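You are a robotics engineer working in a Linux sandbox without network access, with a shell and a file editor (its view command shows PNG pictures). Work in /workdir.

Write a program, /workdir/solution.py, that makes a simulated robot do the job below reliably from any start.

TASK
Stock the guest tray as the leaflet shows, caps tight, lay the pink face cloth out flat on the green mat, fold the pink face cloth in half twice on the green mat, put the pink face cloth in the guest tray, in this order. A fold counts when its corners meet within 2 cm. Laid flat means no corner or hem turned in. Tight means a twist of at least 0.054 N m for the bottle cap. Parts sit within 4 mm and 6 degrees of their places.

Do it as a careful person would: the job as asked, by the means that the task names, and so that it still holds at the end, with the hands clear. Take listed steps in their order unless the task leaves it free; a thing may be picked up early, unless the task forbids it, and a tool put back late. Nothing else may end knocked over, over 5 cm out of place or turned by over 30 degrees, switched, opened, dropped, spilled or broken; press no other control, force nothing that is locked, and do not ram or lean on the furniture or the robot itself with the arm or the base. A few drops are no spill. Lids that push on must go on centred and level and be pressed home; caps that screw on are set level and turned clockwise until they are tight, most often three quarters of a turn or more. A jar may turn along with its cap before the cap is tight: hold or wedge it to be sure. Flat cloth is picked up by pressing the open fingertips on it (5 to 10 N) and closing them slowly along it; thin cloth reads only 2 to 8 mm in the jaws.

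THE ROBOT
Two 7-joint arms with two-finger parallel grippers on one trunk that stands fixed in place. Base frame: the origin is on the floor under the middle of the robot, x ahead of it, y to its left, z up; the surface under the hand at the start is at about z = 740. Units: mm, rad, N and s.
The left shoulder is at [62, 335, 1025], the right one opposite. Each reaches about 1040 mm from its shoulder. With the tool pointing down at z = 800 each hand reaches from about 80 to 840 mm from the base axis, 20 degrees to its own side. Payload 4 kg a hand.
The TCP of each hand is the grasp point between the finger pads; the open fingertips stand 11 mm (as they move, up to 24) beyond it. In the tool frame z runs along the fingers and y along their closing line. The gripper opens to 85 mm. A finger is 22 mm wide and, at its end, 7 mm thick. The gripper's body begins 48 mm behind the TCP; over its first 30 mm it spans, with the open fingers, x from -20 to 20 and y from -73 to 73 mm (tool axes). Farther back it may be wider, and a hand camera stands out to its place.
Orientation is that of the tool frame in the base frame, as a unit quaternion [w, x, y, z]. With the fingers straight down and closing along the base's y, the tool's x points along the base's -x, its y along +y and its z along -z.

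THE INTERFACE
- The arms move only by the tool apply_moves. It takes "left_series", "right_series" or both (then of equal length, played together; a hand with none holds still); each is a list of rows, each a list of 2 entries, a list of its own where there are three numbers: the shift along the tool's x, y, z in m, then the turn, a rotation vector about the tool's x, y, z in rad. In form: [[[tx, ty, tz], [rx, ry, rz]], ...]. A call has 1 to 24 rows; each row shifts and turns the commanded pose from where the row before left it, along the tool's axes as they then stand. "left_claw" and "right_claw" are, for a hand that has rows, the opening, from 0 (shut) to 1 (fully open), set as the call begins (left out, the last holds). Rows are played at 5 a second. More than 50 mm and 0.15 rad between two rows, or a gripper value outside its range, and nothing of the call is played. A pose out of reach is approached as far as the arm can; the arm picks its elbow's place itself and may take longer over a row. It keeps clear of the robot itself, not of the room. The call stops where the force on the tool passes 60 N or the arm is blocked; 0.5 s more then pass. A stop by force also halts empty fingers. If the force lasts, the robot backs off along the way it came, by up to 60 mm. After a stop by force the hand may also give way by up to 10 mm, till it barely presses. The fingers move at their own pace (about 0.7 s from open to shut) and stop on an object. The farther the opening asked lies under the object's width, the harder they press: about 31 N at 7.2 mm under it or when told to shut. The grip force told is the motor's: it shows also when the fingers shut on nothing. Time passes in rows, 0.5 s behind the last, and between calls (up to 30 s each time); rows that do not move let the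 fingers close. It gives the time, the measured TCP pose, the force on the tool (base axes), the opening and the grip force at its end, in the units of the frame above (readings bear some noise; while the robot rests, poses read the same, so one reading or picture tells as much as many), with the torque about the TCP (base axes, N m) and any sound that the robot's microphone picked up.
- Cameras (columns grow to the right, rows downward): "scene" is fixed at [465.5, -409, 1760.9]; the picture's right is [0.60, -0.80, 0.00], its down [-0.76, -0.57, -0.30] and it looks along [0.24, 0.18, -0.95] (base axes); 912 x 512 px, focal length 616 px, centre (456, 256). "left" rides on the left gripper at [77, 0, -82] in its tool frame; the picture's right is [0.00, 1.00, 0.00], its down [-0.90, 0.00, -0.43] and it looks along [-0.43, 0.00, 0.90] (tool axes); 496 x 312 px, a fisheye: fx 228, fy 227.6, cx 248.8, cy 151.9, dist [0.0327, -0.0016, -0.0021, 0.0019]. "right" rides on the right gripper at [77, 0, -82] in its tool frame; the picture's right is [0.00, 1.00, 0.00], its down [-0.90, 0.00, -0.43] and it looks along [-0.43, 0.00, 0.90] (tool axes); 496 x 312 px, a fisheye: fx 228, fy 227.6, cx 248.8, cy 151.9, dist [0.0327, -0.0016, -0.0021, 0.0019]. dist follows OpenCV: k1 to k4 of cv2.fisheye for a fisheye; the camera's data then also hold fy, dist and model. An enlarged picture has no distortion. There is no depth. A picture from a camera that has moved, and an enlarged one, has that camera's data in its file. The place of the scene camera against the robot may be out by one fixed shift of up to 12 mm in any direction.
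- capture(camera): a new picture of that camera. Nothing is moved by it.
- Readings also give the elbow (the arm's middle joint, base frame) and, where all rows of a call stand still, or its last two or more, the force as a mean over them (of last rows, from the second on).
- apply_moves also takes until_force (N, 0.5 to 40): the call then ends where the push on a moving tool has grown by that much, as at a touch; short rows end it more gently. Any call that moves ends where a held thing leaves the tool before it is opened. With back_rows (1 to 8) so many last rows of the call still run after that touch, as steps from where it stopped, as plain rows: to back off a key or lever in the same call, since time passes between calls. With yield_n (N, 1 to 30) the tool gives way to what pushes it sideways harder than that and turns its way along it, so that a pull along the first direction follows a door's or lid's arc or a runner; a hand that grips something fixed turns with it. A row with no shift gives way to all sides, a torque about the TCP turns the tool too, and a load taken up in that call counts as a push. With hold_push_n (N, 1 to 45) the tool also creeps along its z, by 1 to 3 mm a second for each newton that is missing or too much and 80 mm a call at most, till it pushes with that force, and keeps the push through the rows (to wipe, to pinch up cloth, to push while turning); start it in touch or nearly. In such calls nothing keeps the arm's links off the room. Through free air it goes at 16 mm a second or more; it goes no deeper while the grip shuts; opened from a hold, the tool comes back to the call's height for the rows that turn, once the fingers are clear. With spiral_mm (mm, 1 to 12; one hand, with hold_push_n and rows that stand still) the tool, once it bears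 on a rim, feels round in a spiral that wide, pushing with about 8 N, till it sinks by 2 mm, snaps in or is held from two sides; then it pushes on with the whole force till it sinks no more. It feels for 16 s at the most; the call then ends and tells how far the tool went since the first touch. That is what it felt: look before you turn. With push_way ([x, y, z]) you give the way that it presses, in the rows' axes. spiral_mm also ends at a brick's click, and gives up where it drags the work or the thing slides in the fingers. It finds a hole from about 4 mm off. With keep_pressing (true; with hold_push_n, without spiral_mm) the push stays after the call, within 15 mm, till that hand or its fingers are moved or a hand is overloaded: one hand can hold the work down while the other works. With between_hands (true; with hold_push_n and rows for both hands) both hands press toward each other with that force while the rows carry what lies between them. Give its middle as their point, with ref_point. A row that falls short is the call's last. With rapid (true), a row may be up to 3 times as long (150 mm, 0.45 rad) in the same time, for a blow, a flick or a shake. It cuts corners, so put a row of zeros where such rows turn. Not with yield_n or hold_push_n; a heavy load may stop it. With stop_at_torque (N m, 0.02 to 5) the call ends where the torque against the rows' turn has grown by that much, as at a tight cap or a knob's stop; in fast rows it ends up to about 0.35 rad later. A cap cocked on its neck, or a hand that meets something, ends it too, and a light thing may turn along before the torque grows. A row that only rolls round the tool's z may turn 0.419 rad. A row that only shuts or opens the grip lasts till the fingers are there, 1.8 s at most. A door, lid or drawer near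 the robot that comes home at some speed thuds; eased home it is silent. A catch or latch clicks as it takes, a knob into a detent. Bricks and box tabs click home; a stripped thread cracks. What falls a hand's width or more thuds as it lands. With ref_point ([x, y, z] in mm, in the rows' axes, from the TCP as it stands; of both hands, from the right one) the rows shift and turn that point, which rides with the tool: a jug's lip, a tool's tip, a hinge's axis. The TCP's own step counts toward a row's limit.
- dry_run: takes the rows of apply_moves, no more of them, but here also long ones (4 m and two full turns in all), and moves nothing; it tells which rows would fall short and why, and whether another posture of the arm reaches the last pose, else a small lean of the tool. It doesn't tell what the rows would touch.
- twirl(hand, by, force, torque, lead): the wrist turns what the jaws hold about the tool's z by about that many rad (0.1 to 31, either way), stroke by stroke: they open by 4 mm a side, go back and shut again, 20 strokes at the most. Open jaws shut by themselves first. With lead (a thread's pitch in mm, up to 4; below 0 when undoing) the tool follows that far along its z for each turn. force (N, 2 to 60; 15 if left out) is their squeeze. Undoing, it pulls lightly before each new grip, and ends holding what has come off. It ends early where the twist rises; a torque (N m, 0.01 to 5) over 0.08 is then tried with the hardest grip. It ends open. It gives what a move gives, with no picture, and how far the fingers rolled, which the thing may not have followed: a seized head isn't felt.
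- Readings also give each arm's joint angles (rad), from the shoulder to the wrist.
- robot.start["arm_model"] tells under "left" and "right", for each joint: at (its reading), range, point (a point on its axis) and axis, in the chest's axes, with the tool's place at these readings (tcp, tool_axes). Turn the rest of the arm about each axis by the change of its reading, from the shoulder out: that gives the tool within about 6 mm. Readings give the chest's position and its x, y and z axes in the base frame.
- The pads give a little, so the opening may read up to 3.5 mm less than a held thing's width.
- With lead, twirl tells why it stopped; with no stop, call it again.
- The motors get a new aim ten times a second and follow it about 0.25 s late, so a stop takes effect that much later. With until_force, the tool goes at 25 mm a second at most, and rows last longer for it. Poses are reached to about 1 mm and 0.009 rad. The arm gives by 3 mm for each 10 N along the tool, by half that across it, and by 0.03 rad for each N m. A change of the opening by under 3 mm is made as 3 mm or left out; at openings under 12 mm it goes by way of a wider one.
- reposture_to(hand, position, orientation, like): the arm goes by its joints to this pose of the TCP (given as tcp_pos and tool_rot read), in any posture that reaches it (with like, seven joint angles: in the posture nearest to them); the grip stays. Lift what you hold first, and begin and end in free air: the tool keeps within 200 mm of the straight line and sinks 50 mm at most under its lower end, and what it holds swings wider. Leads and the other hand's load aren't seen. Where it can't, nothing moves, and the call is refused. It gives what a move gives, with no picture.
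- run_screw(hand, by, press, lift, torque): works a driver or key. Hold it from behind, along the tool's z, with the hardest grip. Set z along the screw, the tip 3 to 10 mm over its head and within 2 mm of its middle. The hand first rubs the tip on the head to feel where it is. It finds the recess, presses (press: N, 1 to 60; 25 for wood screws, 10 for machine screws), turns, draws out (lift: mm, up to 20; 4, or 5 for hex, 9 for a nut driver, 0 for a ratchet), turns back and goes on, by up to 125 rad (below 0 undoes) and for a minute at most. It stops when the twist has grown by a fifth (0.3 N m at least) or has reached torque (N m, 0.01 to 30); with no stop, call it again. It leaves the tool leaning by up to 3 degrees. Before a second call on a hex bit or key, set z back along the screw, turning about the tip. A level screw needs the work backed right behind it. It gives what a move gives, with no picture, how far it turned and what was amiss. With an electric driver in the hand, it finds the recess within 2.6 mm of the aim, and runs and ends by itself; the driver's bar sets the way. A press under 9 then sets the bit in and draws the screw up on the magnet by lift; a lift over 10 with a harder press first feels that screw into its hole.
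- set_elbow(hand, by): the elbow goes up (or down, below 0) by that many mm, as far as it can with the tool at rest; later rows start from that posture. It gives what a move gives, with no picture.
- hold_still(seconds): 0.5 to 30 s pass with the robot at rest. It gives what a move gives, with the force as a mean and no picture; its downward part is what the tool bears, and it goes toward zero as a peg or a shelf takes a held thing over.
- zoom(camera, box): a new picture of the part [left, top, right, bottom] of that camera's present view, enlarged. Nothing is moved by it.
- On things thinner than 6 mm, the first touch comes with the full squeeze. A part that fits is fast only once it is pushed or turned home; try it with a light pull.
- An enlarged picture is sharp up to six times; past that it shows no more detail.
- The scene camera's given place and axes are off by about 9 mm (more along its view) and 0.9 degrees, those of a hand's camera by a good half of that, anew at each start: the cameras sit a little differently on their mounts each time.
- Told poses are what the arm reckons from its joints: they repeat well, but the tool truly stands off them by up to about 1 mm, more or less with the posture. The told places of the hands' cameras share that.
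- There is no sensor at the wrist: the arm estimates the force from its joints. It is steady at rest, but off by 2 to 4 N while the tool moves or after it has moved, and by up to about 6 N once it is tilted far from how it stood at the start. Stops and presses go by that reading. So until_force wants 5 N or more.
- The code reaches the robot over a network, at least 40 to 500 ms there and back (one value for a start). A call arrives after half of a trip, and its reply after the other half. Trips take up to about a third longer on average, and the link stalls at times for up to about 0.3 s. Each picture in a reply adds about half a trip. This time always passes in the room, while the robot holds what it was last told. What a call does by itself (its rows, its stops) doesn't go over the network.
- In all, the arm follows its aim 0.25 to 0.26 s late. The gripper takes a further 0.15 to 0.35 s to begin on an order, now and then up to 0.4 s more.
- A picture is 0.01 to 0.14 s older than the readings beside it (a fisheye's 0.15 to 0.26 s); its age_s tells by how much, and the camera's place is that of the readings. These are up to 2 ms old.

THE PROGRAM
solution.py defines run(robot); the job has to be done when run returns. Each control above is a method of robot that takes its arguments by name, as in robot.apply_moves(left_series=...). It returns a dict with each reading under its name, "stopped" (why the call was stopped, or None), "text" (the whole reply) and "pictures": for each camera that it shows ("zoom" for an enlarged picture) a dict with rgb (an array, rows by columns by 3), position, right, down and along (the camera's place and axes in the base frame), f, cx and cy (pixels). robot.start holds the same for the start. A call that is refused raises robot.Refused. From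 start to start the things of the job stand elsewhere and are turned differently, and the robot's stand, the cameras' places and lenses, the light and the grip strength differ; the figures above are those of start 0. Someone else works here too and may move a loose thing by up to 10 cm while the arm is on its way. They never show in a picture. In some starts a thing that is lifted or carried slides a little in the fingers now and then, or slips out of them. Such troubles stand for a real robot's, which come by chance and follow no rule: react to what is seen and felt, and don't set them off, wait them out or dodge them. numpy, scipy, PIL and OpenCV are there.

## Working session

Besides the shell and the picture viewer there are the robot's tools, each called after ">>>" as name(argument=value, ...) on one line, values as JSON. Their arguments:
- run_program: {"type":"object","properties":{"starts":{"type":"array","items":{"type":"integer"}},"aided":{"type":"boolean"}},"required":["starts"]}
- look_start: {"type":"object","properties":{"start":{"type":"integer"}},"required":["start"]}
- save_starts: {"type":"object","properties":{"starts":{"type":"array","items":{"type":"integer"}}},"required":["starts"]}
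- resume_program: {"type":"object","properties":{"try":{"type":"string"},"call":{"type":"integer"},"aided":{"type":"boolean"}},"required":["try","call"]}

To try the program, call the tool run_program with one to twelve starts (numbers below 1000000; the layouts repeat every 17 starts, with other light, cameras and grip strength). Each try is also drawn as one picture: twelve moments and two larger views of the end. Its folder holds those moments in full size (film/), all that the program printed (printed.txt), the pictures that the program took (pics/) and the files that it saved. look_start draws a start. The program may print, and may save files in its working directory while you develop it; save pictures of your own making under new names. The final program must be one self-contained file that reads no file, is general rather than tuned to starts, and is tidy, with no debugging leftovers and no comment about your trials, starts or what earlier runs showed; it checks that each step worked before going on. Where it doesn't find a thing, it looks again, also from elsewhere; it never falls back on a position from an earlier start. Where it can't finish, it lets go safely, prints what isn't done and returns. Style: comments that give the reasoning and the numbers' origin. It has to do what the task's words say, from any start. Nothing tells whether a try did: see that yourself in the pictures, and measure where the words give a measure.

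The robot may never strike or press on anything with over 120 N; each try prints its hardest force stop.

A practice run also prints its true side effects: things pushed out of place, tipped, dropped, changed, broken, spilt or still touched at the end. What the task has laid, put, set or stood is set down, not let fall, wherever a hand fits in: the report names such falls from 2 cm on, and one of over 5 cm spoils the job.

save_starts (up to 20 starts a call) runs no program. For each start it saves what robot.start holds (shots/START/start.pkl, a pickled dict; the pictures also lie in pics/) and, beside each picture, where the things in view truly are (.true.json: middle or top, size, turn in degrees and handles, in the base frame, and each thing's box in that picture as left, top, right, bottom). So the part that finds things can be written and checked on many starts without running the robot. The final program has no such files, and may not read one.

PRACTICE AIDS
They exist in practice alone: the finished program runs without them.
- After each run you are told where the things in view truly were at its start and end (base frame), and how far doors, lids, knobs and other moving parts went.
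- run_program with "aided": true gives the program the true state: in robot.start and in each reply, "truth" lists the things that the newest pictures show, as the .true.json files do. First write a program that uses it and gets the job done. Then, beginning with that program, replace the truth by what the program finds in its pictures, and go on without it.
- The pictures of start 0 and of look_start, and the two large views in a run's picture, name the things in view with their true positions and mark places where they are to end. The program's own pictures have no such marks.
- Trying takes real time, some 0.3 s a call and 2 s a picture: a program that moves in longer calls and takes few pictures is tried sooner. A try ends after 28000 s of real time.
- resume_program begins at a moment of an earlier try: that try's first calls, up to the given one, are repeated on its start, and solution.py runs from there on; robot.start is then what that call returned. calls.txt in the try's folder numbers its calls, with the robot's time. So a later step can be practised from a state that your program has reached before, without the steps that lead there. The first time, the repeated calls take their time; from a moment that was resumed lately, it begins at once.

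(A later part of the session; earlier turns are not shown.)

```bash
cd /workdir; cat dev/m2_vision.py; cat dev/m3_room.py
```

```text
# ---------------------------------------------------------------- pictures

CAMERA_AT = np.array([77.0, 0.0, -82.0])    # a hand's camera in the tool frame


class View:
    """A picture with its camera. fix is the mount's error: a shift and a turn in camera axes."""

    def __init__(self, picture, fix):
        self.picture = picture
        self.rgb = picture['rgb']
        told = np.column_stack([picture['right'], picture['down'], picture['along']])
        self.place = np.asarray(picture['position'], float) + told @ fix[:3]
        self.axes = told @ Rotation.from_rotvec(np.radians(fix[3:])).as_matrix()
        self.focal = np.array([picture['f'], picture.get('fy', picture['f'])])
        self.centre = np.array([picture['cx'], picture['cy']]) - 0.5    # pixel 0 spans 0 to 1
        self.fisheye = picture.get('model') == 'fisheye'

    def bend(self, angle):
        k, t = self.picture['dist'], angle ** 2
        return angle * (1 + t * (k[0] + t * (k[1] + t * (k[2] + t * k[3]))))

    def pixel(self, points):
        d = (np.asarray(points, float) - self.place) @ self.axes
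        if self.fisheye:
            r = np.hypot(d[..., 0], d[..., 1]) + 1e-9
            scale = self.bend(np.minimum(np.arctan2(r, d[..., 2]), 1.5)) / r
        else:
            scale = 1 / np.maximum(d[..., 2], 1e-3)
        return self.centre + self.focal * d[..., :2] * scale[..., None]

    def ray(self, pixels):
        d = (np.asarray(pixels, float) - self.centre) / self.focal
        if self.fisheye:
            r = np.hypot(d[..., 0], d[..., 1]) + 1e-9
            angle = r.copy()
            for _ in range(6):
                angle = angle + (r - self.bend(angle))
            d = d * (np.tan(angle) / r)[..., None]
        return np.concatenate([d, np.ones_like(d[..., :1])], -1) @ self.axes.T

    def ground(self, pixels, z):
        """Where the pixels' rays meet the level z."""
        ray = self.ray(pixels)
        return self.place[:2] + ray[..., :2] * ((z - self.place[2]) / ray[..., 2:])

    def lifted(self, xy, seen_at, truly_at):
        """Where points that were mapped at one level lie if they truly are at another."""
        share = (self.place[2] - truly_at) / (self.place[2] - seen_at)
        return self.place[:2] + (np.asarray(xy) - self.place[:2]) * share

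    def sample(self, points, image=None):
        uv = self.pixel(points).astype(np.float32)
        flat = uv.reshape(len(uv), -1, 2)
        out = cv2.remap(self.rgb if image is None else image, flat, None, cv2.INTER_LINEAR)
        return out.reshape(uv.shape[:-1] + out.shape[2:])


def at_level(xy, z):
    xy = np.asarray(xy, float)
    return np.concatenate([xy, np.broadcast_to(z, xy.shape[:-1])[..., None]], -1)


def chroma(rgb):
    """log(red / green) and log(blue / green): these change little with light and shade."""
    logs = np.log(rgb.astype(np.float32) + 4)
    return logs[..., 0] - logs[..., 1], logs[..., 2] - logs[..., 1]


class Plan:
    """A view redrawn as seen from straight above, true for things at the level z."""

    def __init__(self, view, middle, half, z, step=1.0):
        self.view, self.z, self.step = view, z, step
        self.origin = np.asarray(middle[:2], float) - half
        count = int(2 * half / step) + 1
        self.grid = self.origin + step * np.stack(np.meshgrid(*[np.arange(count)] * 2), -1)
        points = at_level(self.grid, z)
        self.rgb = view.sample(points)
        self.seen = view.sample(points, np.full(view.rgb.shape[:2], 255, np.uint8)) == 255
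        smooth = cv2.GaussianBlur(self.rgb.astype(np.float32), (0, 0), 0.9)
        self.grey = smooth.mean(2)
        self.red, self.blue = chroma(smooth)
        # Wood, tray, orange and greys all lie on one line in chroma; across it the pink cloth
        # reads about +0.32 and the green mat about -0.35.
        self.rosy = self.red + 0.6 * self.blue
        self.warm = self.red - self.blue    # along that line: greys 0, wood 0.3, the tray 0.75
        self.lit = self.seen & (self.grey > 0.25 * np.median(self.grey[self.seen], overwrite_input=True)
                                if self.seen.any() else False)

    def index(self, xy):
        return (np.asarray(xy, float) - self.origin) / self.step

    def value(self, image, xy):
        ij = self.index(xy)
        return ndimage.map_coordinates(image.astype(np.float32), [ij[..., 1], ij[..., 0]], order=1)

    def tidy(self, mask, size):
        """Removes specks, then fills cracks, of about this size."""
        k = cv2.getStructuringElement(cv2.MORPH_ELLIPSE, (int(size / self.step) | 1,) * 2)
        mask = cv2.morphologyEx(mask.astype(np.uint8), cv2.MORPH_OPEN, k)
        return cv2.morphologyEx(mask, cv2.MORPH_CLOSE, k) > 0

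    def outlines(self, mask, least):
        """The outlines of the mask's patches of at least this area, the largest first."""
        found = cv2.findContours(mask.astype(np.uint8), cv2.RETR_EXTERNAL, cv2.CHAIN_APPROX_NONE)[0]
        lines = [self.origin + self.step * c[:, 0].astype(float) for c in found]
        return sorted((c for c in lines if area(c) >= least), key=area, reverse=True)

    def pink(self):
        sure = self.tidy(self.lit & (self.rosy > 0.16) & (self.blue > -0.3), 7)
        if not sure.any():
            return sure
        # The white balance follows what fills the picture, so the cut follows the cloth's own hue.
        cut = np.median(self.rosy[sure]) - 0.17
        near = ndimage.binary_dilation(sure, iterations=int(10 / self.step))
        return self.tidy(self.lit & near & (self.rosy > cut) & (self.blue > -0.35), 2)

    def green(self):
        return self.tidy(self.lit & (self.rosy < -0.15) & (self.red < -0.06) & (self.blue < 0.05), 3)


def area(outline):
    return abs(cv2.contourArea(np.asarray(outline, np.float32)))


def evened(outline):
    """The outline anticlockwise, lightly smoothed, with a point every millimetre."""
    if cv2.contourArea(outline.astype(np.float32), True) < 0:
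        outline = outline[::-1]
    ring = ndimage.gaussian_filter1d(outline, 1.0, axis=0, mode='wrap')
    ring = np.vstack([ring, ring[:1]])
    along = np.concatenate([[0], np.cumsum(np.linalg.norm(np.diff(ring, axis=0), axis=1))])
    at = np.arange(0, along[-1] - 0.5)
    return np.column_stack([np.interp(at, along, ring[:, i]) for i in (0, 1)])


class Eyes:
    """Takes pictures and keeps each camera's mounting error."""

    def __init__(self, arms):
        self.arms = arms
        self.fix = {camera: np.zeros(6) for camera in HANDS}
        self.models = {}

    def capture(self, camera):
        reply = self.arms.robot.capture(camera=camera)
        note_truth(reply)  #DEV
        self.models[camera] = reply['pictures'][camera]
        return View(self.models[camera], self.fix[camera])

    def lens(self, camera):
        """The camera's whole view as it now stands, for aiming an enlargement; no picture."""
        if camera not in self.models:
            return self.capture(camera)
        p = self.arms.measured(camera)
        own = axes(p) @ np.array([[0, -0.902, -0.431], [1, 0, 0], [0, -0.431, 0.902]])
        return View(dict(self.models[camera], position=tcp(p) + axes(p) @ CAMERA_AT,
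                         right=own[:, 0], down=own[:, 1], along=own[:, 2]), self.fix[camera])

    def close_up(self, camera, middle, half, z):
        """An enlarged picture that takes in the disc of this radius."""
        lens = self.lens(camera)
        ring = lens.pixel(at_level(middle[:2] + half * way(np.arange(0, 360, 15)).T, z))
        size = lens.rgb.shape[1::-1]
        low = np.clip(ring.min(0), 0, np.subtract(size, 24))
        high = np.clip(ring.max(0), low + 24, size)
        reply = self.arms.robot.zoom(camera=camera, box=[int(v) for v in (*low, *high)])
        note_truth(reply)  #DEV
        return View(reply['pictures']['zoom'], self.fix[camera])


def vantage(hand, xy, height, yaw, aside=13.0):
    """A pose that puts the hand's camera this high straight above a point.

    The camera looks 25.5 degrees inward of the fingers, and they fill its picture from about
    10 degrees below its axis on. So the hand leans till the point shows above the axis.
    """
    p = pose(xy, 0, yaw, (25.5 + aside) * way(yaw))
    p[:3] += at_level(xy, TABLE + height) - (tcp(p) + axes(p) @ CAMERA_AT)
    return p


# ---------------------------------------------------------------- the room

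MAT = (360.0, 330.0)    # its depth and width, measured in pictures
HALF = 141.5            # half the side of the flat cloth's outline, measured in pictures


class Room:
    """What stands round the work, and how far a hand keeps from it."""

    def __init__(self):
        self.wall = None        # (normal into the side wall, offset)
        self.brink = None       # the same for the counter's near edge
        self.leaflet = None     # (normal into it, offset, how far its foot reaches to the right)
        self.mat = None         # four (normal, offset): far, left, near and right side
        self.tray = None
        self.heap = None        # the cloth's outline
        self.standing = []      # (xy, radius, top) of the tray's parts

    def read_counter(self, view):
        """Finds the side wall and the near edge as the borders of the counter's wood."""
        plan = Plan(view, self.tray.middle, 420.0, TABLE, 3.0)
        beyond = self.tray.outside(plan.grid)
        plain = plan.lit & (np.abs(plan.rosy) < 0.13)
        wood = np.percentile(plan.warm[plain & (beyond > 15) & (beyond < 80)], 65)
        # Walls and floor are some 0.3 less warm than the wood.
        counter = plan.tidy(plain & (cv2.blur(plan.warm, (3, 3)) > wood - 0.13), 15)
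        labels = ndimage.label(counter)[0]
        points = plan.grid[labels == np.bincount(labels[counter]).argmax()]
        self.wall, self.brink = border(points, -90, 15), border(points, 180, 15)
        draw(plan, 'counter', [[n * o + perp(n) * k for k in (-1500, 1500)] for n, o in (self.wall, self.brink)] + [self.tray.corners()])  #DEV

    def read_mat(self, views, around):
        """Finds the mat's sides, and the leaflet's foot in the second view. Tells whether that worked."""
        plans = [Plan(view, around, 380.0, TABLE, 2.0) for view in views]
        plan = plans[1]
        patches = plan.outlines(np.any([p.tidy(p.green(), 15) for p in plans], 0), 30000)
        if not patches:
            return False
        # The leaflet may cover the far side and the tray the right one, so the size gives those.
        left = border(patches[0], 90, 30)
        turn = heading(left[0])
        near, far = border(patches[0], turn + 90, 0), border(patches[0], turn - 90, 0)
        if not 315 < near[1] + far[1] < MAT[0] + 20:
            return False
        self.mat = [(-near[0], MAT[0] - near[1]), left, near, (-left[0], MAT[1] - left[1])]
        middle = self.mat_middle()
        ahead, aside = np.moveaxis((plan.grid - middle) @ spin(turn - 90), -1, 0)
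        green = plan.green()
        # Paper is 0.3 less warm than wood and 0.1 warmer than the mat, without its green.
        white = plan.tidy(plan.lit & ~green & (plan.rosy > -0.13) & (plan.rosy < 0.13)
                          & (plan.warm < np.median(plan.warm[green]) + 0.26)
                          & (plan.grey > 1.2 * np.median(plan.grey[green])) & (ahead > 60), 7)
        labels = ndimage.label(white)[0]
        before = white & (np.abs(aside) < 200) & (ahead < 330)
        self.leaflet = None
        if before.sum() > 500:
            sheet = labels == np.bincount(labels[before]).argmax()
            normal, offset = border(plan.grid[sheet & before], turn + 90, 30)
            foot = plan.grid[sheet & (plan.grid @ normal > offset - 10)]
            self.leaflet = (-normal, -offset, np.max(foot @ perp(normal)))
        draw(plan, 'mat', [[n * o + perp(n) * k for k in (-1500, 1500)] for n, o in self.mat] + ([[self.leaflet[0] * self.leaflet[1] - perp(self.leaflet[0]) * (self.leaflet[2] - k) for k in (0, 400)]] if self.leaflet else []))  #DEV
        return True

    def mat_middle(self):
        return sum(normal * offset for normal, offset in self.mat) / 2

    def bed(self):
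        """Where the flat cloth's middle is to lie: on the mat, away from the tray and the leaflet."""
        ahead, left = self.mat[0][0], self.mat[1][0]
        for forward in range(18, -40, -3):
            middle = self.mat_middle() + forward * ahead + 10 * left
            hem = middle + (HALF + 5) * ahead + np.linspace(-HALF, HALF, 9)[:, None] * left
            if self.gaps(at_level(hem, TABLE), np.zeros(9), [p for p, _, _ in self.standing]).min() > 14:
                break
        return middle

    def gaps(self, centres, radii, but=()):
        """The free room round each ball; parts that stand at the places in but are left out."""
        free = np.full(len(radii), 500.0)
        xy, z = centres[:, :2], centres[:, 2]
        if self.wall:
            free = np.minimum(free, self.wall[1] - xy @ self.wall[0])
        if self.leaflet:
            # A panel 300 long that leans back by 28 degrees; 24 is on the safe side.
            normal, offset, end = self.leaflet
            side = np.column_stack([xy @ normal - offset, z - TABLE])
            up = np.clip(side @ way(66), 0, 300)
            over = np.maximum(-xy @ perp(normal) - end, 0)
            behind = (side @ way(-24) > 0) & (over == 0) & (z < TABLE + 280)
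            away = np.hypot(np.linalg.norm(side - up[:, None] * way(66), axis=1), over)
            free = np.minimum(free, np.where(behind, -away, away))
        for place, radius, top in self.standing:
            if all(dist(place, spot) > 12 for spot in but):
                beside = np.linalg.norm(xy - place, axis=1) - radius
                free = np.minimum(free, np.hypot(np.maximum(beside, 0), np.maximum(z - top, 0)))
        return free - radii

    def hand_gaps(self, p, opening, but=()):
        centres, radii = hand_balls(p, opening)
        free = self.gaps(centres, radii, but)
        # The fingers may go down to the counter; the rest of the hand stays over the tray's rim.
        return np.where(radii > 20, np.minimum(free, centres[:, 2] - radii - RIM), free)

    def clearance(self, p, opening=40.0, but=()):
        return float(self.hand_gaps(p, opening, but).min())


class Worker:
    """The robot at the counter: looks about and moves its hands clear of the room."""

    OVER = TABLE + 125      # fingertips travel above the capped bottles, which end near 83

    def __init__(self, robot):
        self.arms = Arms(robot)
        self.eyes = Eyes(self.arms)
        self.room = Room()

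    def route(self, hand, goal, opening, but=()):
        """Waypoints to the goal: up, across and down, by way of the open middle if need be."""
        here = self.arms.aim[hand]
        if dist(here[:2], goal[:2]) < 15 and abs(here[3] - goal[3]) < 10:
            return [goal]
        first, last = (leaned(hand, shifted(p, z=max(0.0, self.OVER - p[2]))) for p in (here, goal))
        side = SHOULDER[hand][1] * 0.8 + (self.room.tray.middle[1] + 400 if hand == 'right' else 0) / 2
        hub = [pose((470.0, side), self.OVER + 60, p[3]) for p in (here, goal)]
        other = self.arms.aim['left' if hand == 'right' else 'right']
        choices = []
        for way_round in ([], [(hub[0] + hub[1]) / 2], hub):
            knots = [first, *way_round, last]
            least = min(min(self.room.clearance(p, opening, but), hand_gap(p, other, opening) - 10)
                        for a, b in zip(knots[:-1], knots[1:]) for p in np.linspace(a, b, 12)[1:-1])
            choices.append((min(least, 15.0), -len(way_round), knots + [goal]))
            if least >= 15:
                break
        return max(choices, key=lambda c: c[:2])[2]

    def travel(self, hand, goal, opening=None, speed=260.0, but=()):
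        wide = max(self.arms.width(hand), opening or 0.0)
        for _ in range(2):
            cut = self.arms.go(hand, self.route(hand, goal, wide, but), speed, opening)
            if not cut or dist(self.arms.measured(hand)[:3], goal[:3]) < 8:
                return
            self.arms.call('set_elbow', hand=hand, by=150)
        raise Trouble(f'the {hand} hand did not get through ({cut})')

    def settle(self, hand, goal):
        """Takes out the last millimetre by which a move misses its aim."""
        for _ in range(3):
            self.arms.resync(hand)
            if dist(self.arms.aim[hand][:3], goal[:3]) < 0.35:
                break
            self.arms.play({hand: [goal, goal]})

    def park(self, hand):
        """Takes a hand to its own side, out of the other's way and out of its pictures."""
        xy = (330.0, 290.0) if hand == 'left' else (330.0, self.room.mat_middle()[1] - 270)
        self.travel(hand, pose(xy, TABLE + 230, arm_heading(hand, xy)))

    def stance(self, wishes, opening, level=False):
        """Leans the hands from the wished poses as far as reach and room ask. None if in vain.

        With level, the line between each hand's fingertips has to keep its slope.
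        """
        hands = list(wishes)

        def leaning(x):
            return {h: wishes[h] + np.append(np.zeros(4), spin(wishes[h][3]) @ x[2 * i:2 * i + 2])
                    for i, h in enumerate(hands)}

        def lacks(poses):
            parts = [np.array([stretch(h, p) - REACH[1], REACH[0] - stretch(h, p)]) for h, p in poses.items()]
            parts += [14 - self.room.hand_gaps(p, opening) for p in poses.values()]
            if len(hands) == 2:
                parts.append([32 - hand_gap(*poses.values(), opening)])
            return np.maximum(np.concatenate(parts), 0)

        weights = np.tile([0.1, 1.2 if level else 0.1], len(hands))
        x = least_squares(lambda x: np.append(lacks(leaning(x)), weights * x), np.zeros(len(weights)),
                          diff_step=None, x_scale=10.0, ftol=1e-2, max_nfev=25).x
        poses = leaning(x)
        if lacks(poses).max() > 6 or np.abs(x).max() > 42 or (level and np.abs(x[1::2]).max() > 4):
            return None
        return poses

    def yaws(self, hand, xy, line, period=180.0):
        """The yaws along this line that the wrist can take here, the easiest first."""
        ahead = arm_heading(hand, xy)
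        options = [ahead + wrap(line - ahead, period) + k * period for k in range(-12, 13)]
        return sorted((y for y in options if abs(y - ahead) <= 150), key=lambda y: abs(y - ahead))

    def look_down(self, xy, half, z=TABLE, height=450.0, turn=0.0):
        """An enlarged picture from straight above, by the right hand, with the fingers shut."""
        for extra in (0, 20, -20, 40, -40, 60, -60):
            p = vantage('right', xy, height, arm_heading('right', xy) + turn + extra)
            if reachable('right', p) and self.room.clearance(p, 0.0) > 20:
                break
        else:
            p = leaned('right', pose(xy - 150 * way(arm_heading('right', xy)), TABLE + height - 100,
                                     arm_heading('right', xy)))
        self.travel('right', p, opening=0)
        self.arms.stay(['right'])       # pictures are a quarter second older than the readings
        return self.eyes.close_up('right', xy, half, z) if half else self.eyes.capture('right')

    def over_tray(self, yaw, height, half=170.0, aside=(0.0, 0.0)):
        """An enlarged picture of the tray; with the hand upright the camera sees below its tips."""
        xy = self.room.tray.middle + aside
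        p = pose(xy, TABLE + height, yaw)
        p[:2] -= self.room.wall[0] * max(0.0, 25 - self.room.clearance(p, 85.0))
        self.travel('right', p, opening=85)
        self.arms.stay(['right'])
        return self.eyes.close_up('right', xy, half, RIM)

    def survey(self):
        """Finds the tray, the wall, the mat and the leaflet, and calibrates the right camera."""
        work = np.array([520.0, -300.0])    # the middle of what the right hand reaches
        self.arms.stay(HANDS, opening=85)
        views = [self.eyes.capture('right')]
        for spot in (None, (450.0, -300.0), (450.0, -100.0), (600.0, -250.0)):
            if spot:
                self.arms.go('right', leaned('right', pose(spot, TABLE + 330, self.arms.aim['right'][3])))
                views.append(self.eyes.capture('right'))
            self.room.tray, score = find_tray(views[-1], work)
            if score > 0.5:
                self.room.read_counter(views[-1])
                self.arms.wall = self.room.wall
                self.park('left')
                if self.calibrate():
                    break
        else:
            raise Trouble('the tray is not to be seen')
        self.over_tray(arm_heading('right', self.room.tray.middle), 300)
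        views = [self.eyes.capture('right')]
        self.room.read_counter(views[0])
        self.arms.wall = self.room.wall
        for spot in ((620.0, -140.0), (520.0, -100.0), (620.0, -280.0)):
            views.append(self.look_down(np.array(spot), None, height=470.0))
            if self.room.read_mat(views, np.array([620.0, -140.0])):
                plan = Plan(views[1], self.room.mat_middle() - (0, 150), 450.0, TABLE + 5, 2.0)
                self.room.heap = next(iter(plan.outlines(plan.pink(), 3000)), None)
                return
        raise Trouble('the green mat is not to be seen')

    def calibrate(self):
        """Fixes the camera's mount from the parts' top discs and the wells, seen from four sides.

        An error of the mount turns with the hand and the things do not, which tells them apart.
        """
        room, ahead = self.room, arm_heading('right', self.room.tray.middle)
        views = [self.over_tray(ahead + turn, height)
                 for turn, height in ((-150, 220), (-75, 160), (15, 220), (105, 160))]
        sightings, marks = [], []       # (view, mark, pixel) and each mark's (x, y, level)
        for i, view in enumerate(views):
            for kind in PARTS:
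                level = FLOOR + PARTS[kind][1]
                for xy in find_parts(view, kind, room.tray.middle, 170.0):
                    known = [k for k, m in enumerate(marks) if m[2] == level and dist(m[:2], xy) < 30]
                    if not known:
                        marks.append([*xy, level])
                    sightings.append((i, known[0] if known else len(marks) - 1, view.pixel([*xy, level])))
        levels = np.array(marks)[:, 2] if marks else []

        def misses(x):
            cameras = [View(view.picture, x[:6]) for view in views]
            spots = x[6:].reshape(-1, 2)
            # The mount is within about 6 mm and half a degree; sightings are good to 0.25 mm.
            return np.concatenate([cameras[i].ground(pixel, levels[k]) - spots[k] for i, k, pixel in sightings]
                                  + [x[:3] / 24, x[3:6] / 2])

        if len(sightings) < 9:
            return False
        fit = least_squares(misses, np.append(np.zeros(6), np.array(marks)[:, :2]), loss='soft_l1', f_scale=0.3)
        fit = least_squares(misses, fit.x, loss='cauchy', f_scale=0.3)
        self.eyes.fix['right'] = fit.x[:6]
        log('fix', np.round(fit.x[:6] * 10), len(sightings), float(np.median(np.abs(fit.fun))))  #DEV
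        return any(self.place_tray(View(view.picture, fit.x[:6]), True) for view in views[::-1])

    def place_tray(self, view, by_wells=False):
        """Brings the tray's pose up to date from a close picture. Tells whether that worked."""
        old = self.room.tray
        tray, agree = fit_rim(view, old)
        if agree < 0.6:
            tray, score = find_tray(view, old.middle, 260.0)
            if score < 0.45:
                return False
            tray, agree = fit_rim(view, Tray(tray.middle, old.yaw + wrap(tray.yaw - old.yaw, 180)))
            if agree < 0.5:
                return False
        if by_wells:
            # The wells tell which end is which.
            ends = [Tray(tray.middle, tray.yaw + turn) for turn in (0, 180)]
            counts = [sum(find_circle(view, end.well(kind), BLOCK, WELLS[kind][1], 4.0) is not None
                          for kind in WELLS) for end in ends]
            if max(counts) < 2 or counts[0] == counts[1]:
                return False
            tray = ends[int(np.argmax(counts))]
        self.room.tray = tray
        log('tray', tray.middle, tray.yaw, agree, [(t['centre'], t['yaw']) for t in TRUTH.get('guest tray', [])])  #DEV
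        return True
```

```bash
cd /workdir; cat dev/m4_stock.py; cat dev/m9_dev.py; cat dev/x_cloth.py; cat dev/e1.py dev/lib.py dev/sl.sh dev/last.sh
```

```text
# ---------------------------------------------------------------- stocking the tray

BOTTLES = ('lotion', 'shampoo')     # the lotion stands in the shampoo's way to its well
# How far above a part's foot the shut fingertips go: clear of the tray's rim at the wells,
# and on a cap clear of the bottle's shoulder.
GRIP_AT = {'shampoo': 27.0, 'lotion': 27.0, 'soap': 12.0, 'cap': 4.0}
CAP_ON = FLOOR + 64.5               # the foot of a cap that rests on its neck, as felt


class Stocker(Worker):
    """Everything that the right hand does at the tray."""

    def __init__(self, robot):
        super().__init__(robot)
        self.seated, self.capped = set(), set()
        self.loose = {}         # kind: [(xy, level of its foot)]
        self.tray_home = None   # where the tray stood before it was first moved

    def overview(self, turn=0.0, height=180.0):
        """Brings the tray and its loose parts up to date."""
        room = self.room
        for _ in range(5):
            old = room.tray
            view = self.over_tray(arm_heading('right', old.middle) + turn, height, height - 10)
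            if not self.place_tray(view):
                turn = wrap(turn + 50, 200)
                self.over_tray(arm_heading('right', old.middle) + turn, 300)
                tray, score = find_tray(self.eyes.capture('right'), old.middle)
                if score > 0.45:
                    room.tray = Tray(tray.middle, old.yaw + wrap(tray.yaw - old.yaw, 180))
            elif dist(old.middle, room.tray.middle) < 25:
                break
        else:
            raise Trouble('the tray is no longer to be seen')
        tray = room.tray
        room.standing = [(tray.well(kind), PARTS[kind][0] / 2, CAP_ON + 17 if kind in self.capped
                          else FLOOR + PARTS[kind][1]) for kind in self.seated]
        for kind, (width, tall, _) in PARTS.items():
            self.loose[kind] = []
            for xy in [] if kind in self.seated else find_parts(view, kind, tray.middle, height - 10):
                foot = FLOOR if tray.outside(xy) < 0 else TABLE
                xy = view.lifted(xy, FLOOR + tall, foot + tall)
                if all(dist(xy, other) > radius + 8 for other, radius, _ in room.standing):
                    self.loose[kind].append((xy, foot))
                    room.standing.append((xy, width / 2, foot + tall))
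        log({k: [tray.local(p).round().tolist() for p, _ in v] for k, v in self.loose.items() if v})  #DEV

    def locate(self, kind):
        """A loose part of this kind, sought from ever higher and from other sides."""
        for turn, height in ((0, 180), (90, 200), (-90, 270), (45, 330)):
            self.overview(turn, height)
            if self.loose[kind]:
                return self.loose[kind][0]
        return None

    # ---- moving the tray

    def nearest_stand(self, fits):
        """The pose nearest to the tray's own that fits and that it can slide to, or None."""
        room, now = self.room, self.room.tray
        heap = room.heap[::5] if room.heap is not None else np.zeros((1, 2))
        pile = min(20.0, now.outside(heap).min())
        wall = min(6.0, room.wall[1] - (now.corners() @ room.wall[0]).max())
        brink = min(12.0, room.brink[1] - (now.corners() @ room.brink[0]).max())

        def free(tray):
            corners = tray.corners()
            return ((corners @ room.wall[0]).max() <= room.wall[1] - wall + 0.5
                    and (corners @ room.brink[0]).max() <= room.brink[1] - brink + 0.5
                    and tray.outside(heap).min() >= pile - 0.5)

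        shifts = np.arange(-240.0, 241, 10)
        moves = [(x, y, turn) for x in shifts for y in shifts for turn in range(-24, 25, 8)]
        for x, y, turn in sorted(moves, key=lambda m: np.hypot(m[0], m[1]) + 1.5 * abs(m[2])):
            way_there = [Tray(now.middle + share * np.array([x, y]), now.yaw + share * turn)
                         for share in (1.0, 0.7, 0.35)]
            if free(way_there[0]) and fits(way_there[0]) and all(map(free, way_there[1:])):
                return way_there[0]
        return None

    def fits_stocking(self, tray, spare=0.0):
        """The wrist must turn right round over both bottles; the camera stands out by 106."""
        normal, offset = self.room.wall
        wells = [tray.well(kind) for kind in WELLS]
        return (all(offset - xy @ normal > 118 + spare for xy in wells[:2])
                and offset - wells[2] @ normal > 80 + spare
                and all(295 + spare < dist(xy, SHOULDER['right'][:2]) < 680 for xy in wells))

    def fits_folding(self, tray, spare=0.0):
        """The tray must keep off the flat cloth, and its bottles off the hands that fold it."""
        bed = self.room.bed_now
        frame = spin(heading(self.room.mat[0][0]))

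        def off_cloth(points):
            return np.linalg.norm(np.maximum(np.abs((points - bed) @ frame) - HALF, 0), axis=1).min()

        corners = tray.corners()
        rim = np.vstack(np.linspace(corners, np.roll(corners, 1, 0), 14))
        return (off_cloth(rim) > 22 + spare
                and off_cloth(np.array([tray.well(kind) for kind in BOTTLES])) > 85 + spare)

    def make_room(self, fits):
        """Slides the tray as little as will make it fit."""
        for _ in range(3):
            if fits(self.room.tray):
                return
            goal = self.nearest_stand(lambda tray: fits(tray, 8.0))
            if goal is None:
                break
            self.tray_home = self.tray_home or self.room.tray
            self.slide_tray(goal)
        if not fits(self.room.tray, -12.0):
            raise Trouble('the tray could not be moved out of the way')

    def slide_tray(self, goal):
        """Pinches the rim where the hand has most room and draws the tray along."""
        arms, room, tray = self.arms, self.room, self.room.tray
        turn = wrap(goal.yaw - tray.yaw)
        log('slide', goal.middle - tray.middle, turn)  #DEV
        spots = [((x, side * (TRAY_HALF[1] - 2.5)), 0) for x in range(-30, 101, 13) for side in (-1, 1)]
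        spots += [((TRAY_HALF[0] - 2.5, y), 90) for y in range(-60, 61, 15)]
        parts = [place for place, _, _ in room.standing]
        best = (-np.inf, None, None)
        for spot, along in spots:
            for yaw in self.yaws('right', tray.at(spot), tray.yaw + along):
                first, last = pose(tray.at(spot), FLOOR + 4, yaw), pose(goal.at(spot), FLOOR + 4, yaw + turn)
                if reachable('right', first) and reachable('right', last):
                    free = min(room.clearance(first, 24.0), room.clearance(last, 24.0, parts), 14.0)
                    # Drawn along a line through its middle, the tray twists least in the fingers.
                    lever = abs(perp(unit(goal.middle - tray.middle)) @ (first[:2] - tray.middle))
                    best = max(best, (free - 0.03 * lever, first, last), key=lambda b: b[0])
        _, first, last = best
        if first is None:
            raise Trouble('there is no room to take hold of the tray')
        self.travel('right', shifted(first, z=30), opening=24)
        touched = arms.go('right', first, 25, until_force=8)
        if not touched:
            arms.stay(['right'], opening=0)
            if 2 < arms.width('right') < 10:        # the rim is 5 thick
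                arms.go('right', last, 50)
            arms.stay(['right'], opening=24)
        arms.go('right', shifted(arms.aim['right'], z=self.OVER - FLOOR), 150)
        shift = dist(arms.aim['right'][:2], last[:2])
        room.tray = goal if shift < 5 else tray
        self.overview()

    def restore_tray(self):
        """Slides the tray back if it was moved; the folded cloth no longer needs the room."""
        for _ in range(2):
            home, tray = self.tray_home, self.room.tray
            if home is None or (dist(home.middle, tray.middle) < 15 and abs(wrap(home.yaw - tray.yaw)) < 6):
                return
            self.slide_tray(Tray(home.middle - 3 * self.room.wall[0], home.yaw))

    # ---- the parts

    def hover(self, xy, top, yaw, opening):
        """A close picture of the spot between the open fingers, from just over it."""
        self.travel('right', pose(xy - 25 * way(yaw), max(top + 25, CAP_ON + 25), yaw), opening=opening)
        self.arms.stay(['right'])
        return self.eyes.close_up('right', xy, 38.0, top)

    def sight(self, kind, xy, foot, yaw):
        width, tall, _ = PARTS[kind]
        view = self.hover(xy, foot + tall, yaw, width + 15)
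        found = [p for p in find_parts(view, kind, xy, 34.0, foot + tall) if dist(p, xy) < 12]
        log(' sight', kind, found[0] - xy if found else None)  #DEV
        return found[0] if found else None

    def finger_room(self, p, opening):
        """The gap between the fingertips' corners and the tray's rim or its block of wells."""
        corners = [(x, side * (opening / 2 + y)) for x in (-11, 11) for y in (0, 7) for side in (-1, 1)]
        points, tray = p[:2] + np.array(corners) @ spin(p[3]).T, self.room.tray
        if p[2] > RIM + 2:
            return 50.0
        if tray.outside(p[:2]) > 0:
            return tray.outside(points).min()
        return min(-5 - tray.outside(points).max(), tray.local(points)[:, 0].min() + 55)

    def grip_yaw(self, kind, xy, foot, goal):
        """A yaw with room both to take the part and to put it down unturned."""
        room, opening = self.room, PARTS[kind][0] + 15

        def merit(yaw):
            first, last = pose(xy, foot + GRIP_AT[kind], yaw), pose(goal, goal[2] + GRIP_AT[kind], yaw)
            if not (reachable('right', first) and reachable('right', last)):
                return -1000.0
            free = min(room.clearance(first, opening, [xy]), self.finger_room(first, opening),
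                       room.clearance(last, opening - 6, [xy, goal[:2]]), 6.0)
            across = abs(wrap(yaw - room.tray.yaw - 90, 180))   # across the row of wells is best
            return free - 0.02 * across - 0.002 * abs(yaw - arm_heading('right', xy))

        return max(self.yaws('right', xy, room.tray.yaw + 90, 15.0), key=merit)

    def take(self, kind, xy, foot, yaw):
        """Looks once more, then grips the part. Returns the hand's pose, or None."""
        arms, width = self.arms, PARTS[kind][0]
        xy = self.sight(kind, xy, foot, yaw)
        if xy is None:
            return None
        grip = pose(xy, foot + GRIP_AT[kind], yaw)
        level = foot + PARTS[kind][1] + 8
        arms.go('right', [pose(xy, arms.aim['right'][2] - 5, yaw), pose(xy, level, yaw)], 150)
        if not arms.go('right', grip, 25, until_force=8):
            self.settle('right', grip)
            arms.stay(['right'], opening=0)
            if self.holds(kind):
                return grip
        self.leave(width + 15)
        return None

    def holds(self, kind):
        return -4 < self.arms.width('right') - PARTS[kind][0] < 2

    def leave(self, opening):
        arms = self.arms
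        arms.stay(['right'], opening=opening)
        arms.go('right', shifted(arms.aim['right'], z=max(CAP_ON + 30 - arms.aim['right'][2], 10)), 150)

    def carry(self, kind, first, last, rise):
        """Takes a part to this far over its place, as low as the way allows: it may slip."""
        room, radius, but = self.room, PARTS[kind][0] / 2, [first[:2], last[:2]]
        rim = 0 if room.tray.outside(first[:2]) < 0 else RIM + 6 + GRIP_AT[kind]
        lowest = max(last[2] + rise, first[2] + 15, rim)
        for z in lowest + np.array([0, 6, 16, 30, 50, 80]):
            path = [shifted(p, z=z - p[2]) for p in (first, last)]
            line = np.linspace(*path, 25)
            load = room.gaps(line[:, :3] + (0, 0, radius - GRIP_AT[kind] - 6), np.full(25, radius), but)
            if load.min() > 1 and min(room.clearance(p, 2 * radius, but) for p in line) > 2:
                break
        over = shifted(last, z=rise)
        if self.arms.go('right', path + [over], 130):
            return False
        self.settle('right', over)
        return self.holds(kind)

    def lower(self, goal):
        """Lowers the part till it bears; feels for the way in if that is too early."""
        arms = self.arms
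        arms.go('right', shifted(goal, z=-2.5), 10, until_force=6)
        if arms.measured('right')[2] > goal[2] + 3:
            arms.stay(['right'], 3, hold_push_n=8, spiral_mm=3)
        log(' lowered', arms.measured('right') - goal)  #DEV
        return arms.measured('right')[2] < goal[2] + 3

    def put_back(self, kind, first):
        """Stands a part down again where it was taken."""
        arms = self.arms
        arms.go('right', shifted(arms.aim['right'], z=10), 60)
        if self.holds(kind) and self.carry(kind, arms.aim['right'].copy(), first, 15):
            arms.go('right', shifted(first, z=-2.5), 12, until_force=6)
        self.leave(PARTS[kind][0] + 15)

    def in_well(self, kind):
        well = self.room.tray.well(kind)
        for yaw in self.yaws('right', well, self.room.tray.yaw + 90, 90.0)[:2]:
            xy = self.sight(kind, well, FLOOR, yaw)
            if xy is not None and dist(xy, well) < 5:
                return xy
        return None

    def seat(self, kind):
        """Stands a bottle or the soap in its well."""
        room = self.room
        for _ in range(5):
            found = self.locate(kind)
            self.make_room(self.fits_stocking)
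            if not found:
                break
            xy, foot = self.loose[kind][0] if self.loose[kind] else found
            well = room.tray.well(kind)
            if dist(xy, well) > 5:
                yaw = self.grip_yaw(kind, xy, foot, at_level(well, FLOOR))
                well = find_well(self.hover(well, BLOCK, yaw, PARTS[kind][0] + 15), well, WELLS[kind][1], 6.0)
                first = None if well is None else self.take(kind, xy, foot, yaw)
                if first is None:
                    continue
                last = pose(well, FLOOR + GRIP_AT[kind], yaw)
                if not (self.carry(kind, first, last, 14) and self.lower(last)):
                    self.put_back(kind, first)
                    continue
                self.leave(PARTS[kind][0] + 8)
            if self.in_well(kind) is not None:
                self.seated.add(kind)
                return
        raise Trouble(f'the {kind} is not in its well')

    def cap(self, kind):
        """Sets a cap on the bottle and screws it tight."""
        for _ in range(4):
            found = self.locate('cap')
            self.make_room(self.fits_stocking)
            if not found:
                break
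            xy, foot = self.loose['cap'][0] if self.loose['cap'] else found
            well = self.room.tray.well(kind)
            yaw = self.grip_yaw('cap', xy, foot, at_level(well, CAP_ON))
            neck = self.sight(kind, well, FLOOR, yaw)
            first = None if neck is None else self.take('cap', xy, foot, yaw)
            if first is None:
                continue
            last = pose(neck, CAP_ON + GRIP_AT['cap'], yaw)
            if not (self.carry('cap', first, last, 12) and self.lower(last)):
                self.put_back('cap', first)
                continue
            self.arms.stay(['right'], opening=34)
            self.capped.add(kind)
            if self.tighten(kind, neck):
                return
            # A cap that did not go down has not caught the thread: it comes off for a new try.
            self.capped.discard(kind)
            held = self.take('cap', neck, CAP_ON, yaw)
            if held is not None:
                self.put_back('cap', first)
        raise Trouble(f'the cap of the {kind} is not on tight')

    def inspect(self, kind, xy):
        """Winds the wrist back over a capped bottle, looking from four sides.

        Returns the cap's place, the height of its top and the label's heading (or None), if it sees a cap.
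        """
        arms, ahead = self.arms, arm_heading('right', xy)
        arms.go('right', [shifted(arms.aim['right'], z=20), pose(xy, CAP_ON + 28, arms.aim['right'][3])], 120)
        views = []
        for turn in (-130, -40, 50, 140):
            arms.go('right', pose(xy, CAP_ON + 28, ahead + turn))
            arms.stay(['right'])
            views.append(self.eyes.close_up('right', xy, 42.0, FLOOR + 50))
        level = CAP_ON + 15
        seen = [(view, find_circle(view, xy, level, PARTS['cap'][2], 7.0)) for view in views]
        seen = [(view, spot) for view, spot in seen if spot is not None]
        if len(seen) < 2:
            return None
        cap = least_squares(lambda c: np.concatenate([view.lifted(spot, level, c[2]) - c[:2] for view, spot in seen]),
                            [*xy, level], loss='soft_l1', f_scale=0.3).x
        # The bottle's axis as each view has it cancels most of what is left of the camera's error.
        label = find_label([(view, view.lifted(spot, level, CAP_ON + 13)) for view, spot in seen], kind)
        log(' inspect', len(seen), cap - (*xy, 0), label, [(t['yaw'], t['centre'][2], t['tilt']) for k, v in TRUTH.items() if 'bottle' in k for t in v if dist(t['centre'][:2], xy) < 9])  #DEV
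        return cap[:2], cap[2], label

    def tighten(self, kind, xy):
        """Screws the cap down under a press till it sinks no more and the bottle turns along.

        The press holds the bottle: its foot takes some 0.008 N m for each newton, so 11 N give
        0.09 N m, well over the 0.054 asked. The bottle is then turned on till its label faces as
        in the leaflet.
        """
        arms, home, stroke = self.arms, self.room.tray.yaw - 90, 275.0
        state, tight = self.inspect(kind, xy), False
        rest = state and state[1]
        for count in range(7):
            if state is None:
                break
            xy, top, label = state
            owed = 0 if label is None else (label - home) % 360
            if (tight and not 3.5 < owed < 355) or (count == 3 and top > rest - 1.8):
                break
            grip = pose(xy, CAP_ON + 5.5 + top - rest, arms.aim['right'][3])
            arms.go('right', grip, 80)
            self.settle('right', grip)
            arms.stay(['right'], opening=0)
            # The cap slides through the fingers at about 0.7 times the grip force.
            press = 5.0 if tight else float(np.clip(0.58 * arms.now['right_grip_force'], 11, 16))
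            arms.stay(['right'], 4, hold_push_n=press, keep_pressing=True)
            arms.screw('right', min(owed - 1, stroke) if tight else stroke, press)
            arms.stay(['right'], opening=34)
            state = self.inspect(kind, xy)
            # While the thread runs, a stroke takes the cap down by 2.3.
            tight = tight or (state is not None and top - 1.2 < state[1] < rest - 1.8)
        return tight

    def stock(self):
        self.overview()
        self.make_room(self.fits_stocking)
        for kind in BOTTLES:
            self.seat(kind)
        for kind in BOTTLES:
            self.cap(kind)
        self.seat('soap')

# ---------------------------------------------------------------- development only
import time
T0 = time.time()
def log(*a):
    def f(x):
        if isinstance(x, np.ndarray): return str(np.round(x, 1).tolist())
        if isinstance(x, float): return f'{x:.2f}'
        return str(x)
    open('log.txt', 'a').write(' '.join(f(x) for x in a) + '\n')
def trace(s, name, args):
    r = s.now
    extra = [l[:170] for l in r['text'].split('\n') if not l.startswith(('left_', 'right_', 'chest', 'clock', 'left joints', 'right joints', 'stops so far', 'hardest press'))]
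    hs = [h for h in HANDS if h + '_series' in args or args.get('hand') == h] or ['right']
    opt = {k: v for k, v in args.items() if 'series' not in k and 'claw' not in k and k != 'hand'}
    for h in hs:
        open('trace.txt', 'a').write(f"[{time.time()-T0:.0f}/{r['clock']}] {name[:5]} {h[0]} {np.round(s.measured(h),1).tolist()} F {r[h+'_force']} Tz {r[h+'_torque'][2]} w {r[h+'_gripper_width']} {r[h+'_grip_force']} E {np.round(r[h+'_elbow']).astype(int).tolist()} {opt or ''} {extra if extra and h==hs[0] else ''}\n")
    if extra: log('  !', r['clock'], extra)
def truth(r, name):
    return [t for t in r.get('truth', []) if t['name'] == name]
_sc = []
def peek(robot, p=(630, -115, 760), half=220, tag=''):
    if not _sc: _sc.append(robot.start.get('pictures', {}).get('scene') or robot.capture(camera='scene')['pictures']['scene'])
    c = _sc[0]
    d = np.array(p, float) - c['position']; z = d @ c['along']
    u = c['cx'] + c['f'] * (d @ c['right']) / z; v = c['cy'] + c['f'] * (d @ c['down']) / z; k = c['f'] * half / z
    r = robot.zoom(camera='scene', box=[int(max(0, u - k)), int(max(0, v - k * .8)), int(min(912, u + k)), int(min(512, v + k * .8))])
    for t in truth(r, 'pink face cloth'):
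        log('cloth', tag, t['own_corners'], t['top_z'], t['lies_open'])
        return np.array(t['own_corners'])
TRUTH = {}
CLOTH = []
def note_truth(r):
    TRUTH.clear()
    for t in r.get('truth', []): TRUTH.setdefault(t['name'], []).append(t)
    for t in truth(r, 'pink face cloth') if CLOTH else []: log('  true', t['own_corners'], t['top_z'], t['lies_open'])
_n = [0]
def draw(plan, tag, lines=(), dots=(), text=''):
    k = max(1, int(round(480 / plan.rgb.shape[0])))
    im = np.clip(plan.rgb * (130 / max(30, plan.grey[plan.seen].mean() if plan.seen.any() else 30)), 0, 255).astype(np.uint8)
    im = cv2.resize(im, None, fx=k, fy=k)
    px = lambda p: np.round((plan.index(p) + .5) * k - .5).astype(np.int32)
    cols = [(0, 255, 255), (255, 255, 0), (255, 0, 0), (0, 0, 255)]
    for i, l in enumerate(lines): cv2.polylines(im, [px(np.array(l))], True, cols[i % 4], 1)
    for i, ds in enumerate(dots):
        for d in ds: cv2.circle(im, tuple(px(d[:2]).tolist()), 4 + 2 * i, cols[(i + 1) % 4], 1)
    im = np.ascontiguousarray(im.transpose(1, 0, 2)[::-1, ::-1])
    _n[0] += 1
    cv2.putText(im, f'{_n[0]} {tag} {text}', (3, 26), 0, .45, (255, 255, 255), 1)
    cv2.imwrite(f'v{_n[0]:03d}_{tag}.png', im[..., ::-1])
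def pinch_pose(xy, yaw, lean, w, z=TABLE + 4):
    p = pose(xy, z, yaw, lean * way(yaw)); R = axes(p)
    p[:3] += R[:, 2] * tip_rise(w) + R[:, 0] * 11 * np.clip(R[2, 0] / .1, -1, 1)
    return p
def pinch(a, spec, w=40, push=7):
    a.glide({h: shifted(p, z=40) for h, p in spec.items()}, opening=w)
    a.glide({h: shifted(p, z=1) for h, p in spec.items()}, 60)
    a.stay(spec, 3, hold_push_n=push)
    a.stay(spec, 2, opening=0, hold_push_n=push)
def see(a,e,hand,xy,tag,half=230,height=400):
    a.go(hand,vantage(hand,xy,height),opening=85)
    v=e.close_up(hand,np.array(xy),half,TABLE)
    pl=Plan(v,xy,half,TABLE+5)
    o=evened(pl.outlines(pl.pink(),3000)[0])
    draw(pl,tag,[o],[TRUTH['pink face cloth'][0]['own_corners']] if TRUTH else [])
    return o
def taut(a,limit):
    l,r=a.aim['left'],a.aim['right']; d=l[:2]-r[:2]; u=unit(d); more=limit-np.linalg.norm(d)
    cut=a.glide({'left':shifted(l,u*more/2),'right':shifted(r,-u*more/2)},25,until_force=5)
    log('taut',cut,dist(a.measured('left')[:3],a.measured('right')[:3]),a.force('left'),a.force('right'))
    if cut: a.glide({'left':shifted(a.aim['left'],-u*5),'right':shifted(a.aim['right'],u*5)},40)
    log('eased',dist(a.measured('left')[:3],a.measured('right')[:3]),a.force('left'),a.force('right'))
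    return dist(a.measured('left')[:3],a.measured('right')[:3])
def elbows(a):
    if a.now['right_elbow'][1] < -430: a.call('set_elbow',hand='right',by=100)
def edge_pose(hand,xy,yaw,w,lean=10,z=TABLE+4):
    p=leaned(hand,pose(xy,z,yaw,lean*way(yaw))); R=axes(p)
    p[:3]+=R[:,2]*tip_rise(w)+R[:,0]*11*np.clip(R[2,0]/.1,-1,1)
    return p
def hem_pose(hand,edge,inward,yaw,w,gap,thick,lean=0,z=TABLE):
    """outer finger on the table, gap outside the edge; inner finger thick higher"""
    tilt=np.degrees(np.arcsin(thick/w))
    p=leaned(hand,pose(edge+inward*(w/2-gap),z+thick/2,yaw,lean*way(yaw)+tilt*inward)); R=axes(p)
    p[:3]+=R[:,2]*tip_rise(w)+R[:,0]*11*np.clip(R[2,0]/.1,-1,1)
    return p
def run(robot):
    w=Stocker(robot); room=w.room
    w.survey()
    room.bed_now=room.bed(); log('bed',room.bed_now-room.mat_middle(),room.mat_middle())
    try:
        w.stock()
        w.overview()
        w.make_room(w.fits_folding)
        w.park('right')
    except Trouble as e: print(e)
import sys, json, glob, pickle, os
import numpy as np, cv2
def src(*names):
    return '\n'.join(open('/workdir/dev/'+n).read() for n in names)
def load(f):
    c=json.load(open(f.replace('.png','.json'))); c['rgb']=cv2.imread(f)[...,::-1].copy()
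    for k in ('position','right','down','along'): c[k]=np.array(c[k])
    return c
def start_truth(s):
    return json.load(open(f'/workdir/shots/{s%17}/pics/000_scene.true.json'))['things']
def tile(ims,cols,path='/tmp/a.png',size=None):
    ims=[np.clip(i,0,255).astype(np.uint8) for i in ims]
    ims=[np.dstack([i]*3) if i.ndim==2 else i for i in ims]
    if size: ims=[cv2.resize(i,size,interpolation=cv2.INTER_AREA) for i in ims]
    ims+= [ims[0]*0]*(-len(ims)%cols)
    cv2.imwrite(path,np.vstack([np.hstack(ims[k:k+cols]) for k in range(0,len(ims),cols)])[...,::-1])
#!/bin/bash
# sl.sh run pattern: short logs
for d in /workdir/runs/$1*; do echo "== ${d##*start}"; grep -E "$2" $d/log.txt | grep -v "changed by as much" | sed -e 's/\.0\+\b//g' -e 's/, /,/g' -e 's/np.float64//g' | cut -c1-${3:-150}; done
#!/bin/bash
# last.sh cols width what: log and montage of the newest run (what: v = drawn plans, p = pictures, both by default)
cd /workdir; d=${4:-$(ls -d runs/* | tail -1)}; date; echo $d; cat $d/log.txt 2>/dev/null | cut -c1-260 | sed -e 's/\.0\+\b//g' -e 's/, /,/g'
case ${3:-b} in v) f=$(ls $d/v*.png);; p) f=$(ls $d/pics/*.png | grep -v 000_);; b) f="$(ls $d/v*.png) $(ls $d/pics/*zoom.png | tail -n +2)";; esac
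python3 dev/mont.py /tmp/a.png ${1:-4} ${2:-470} $f
```

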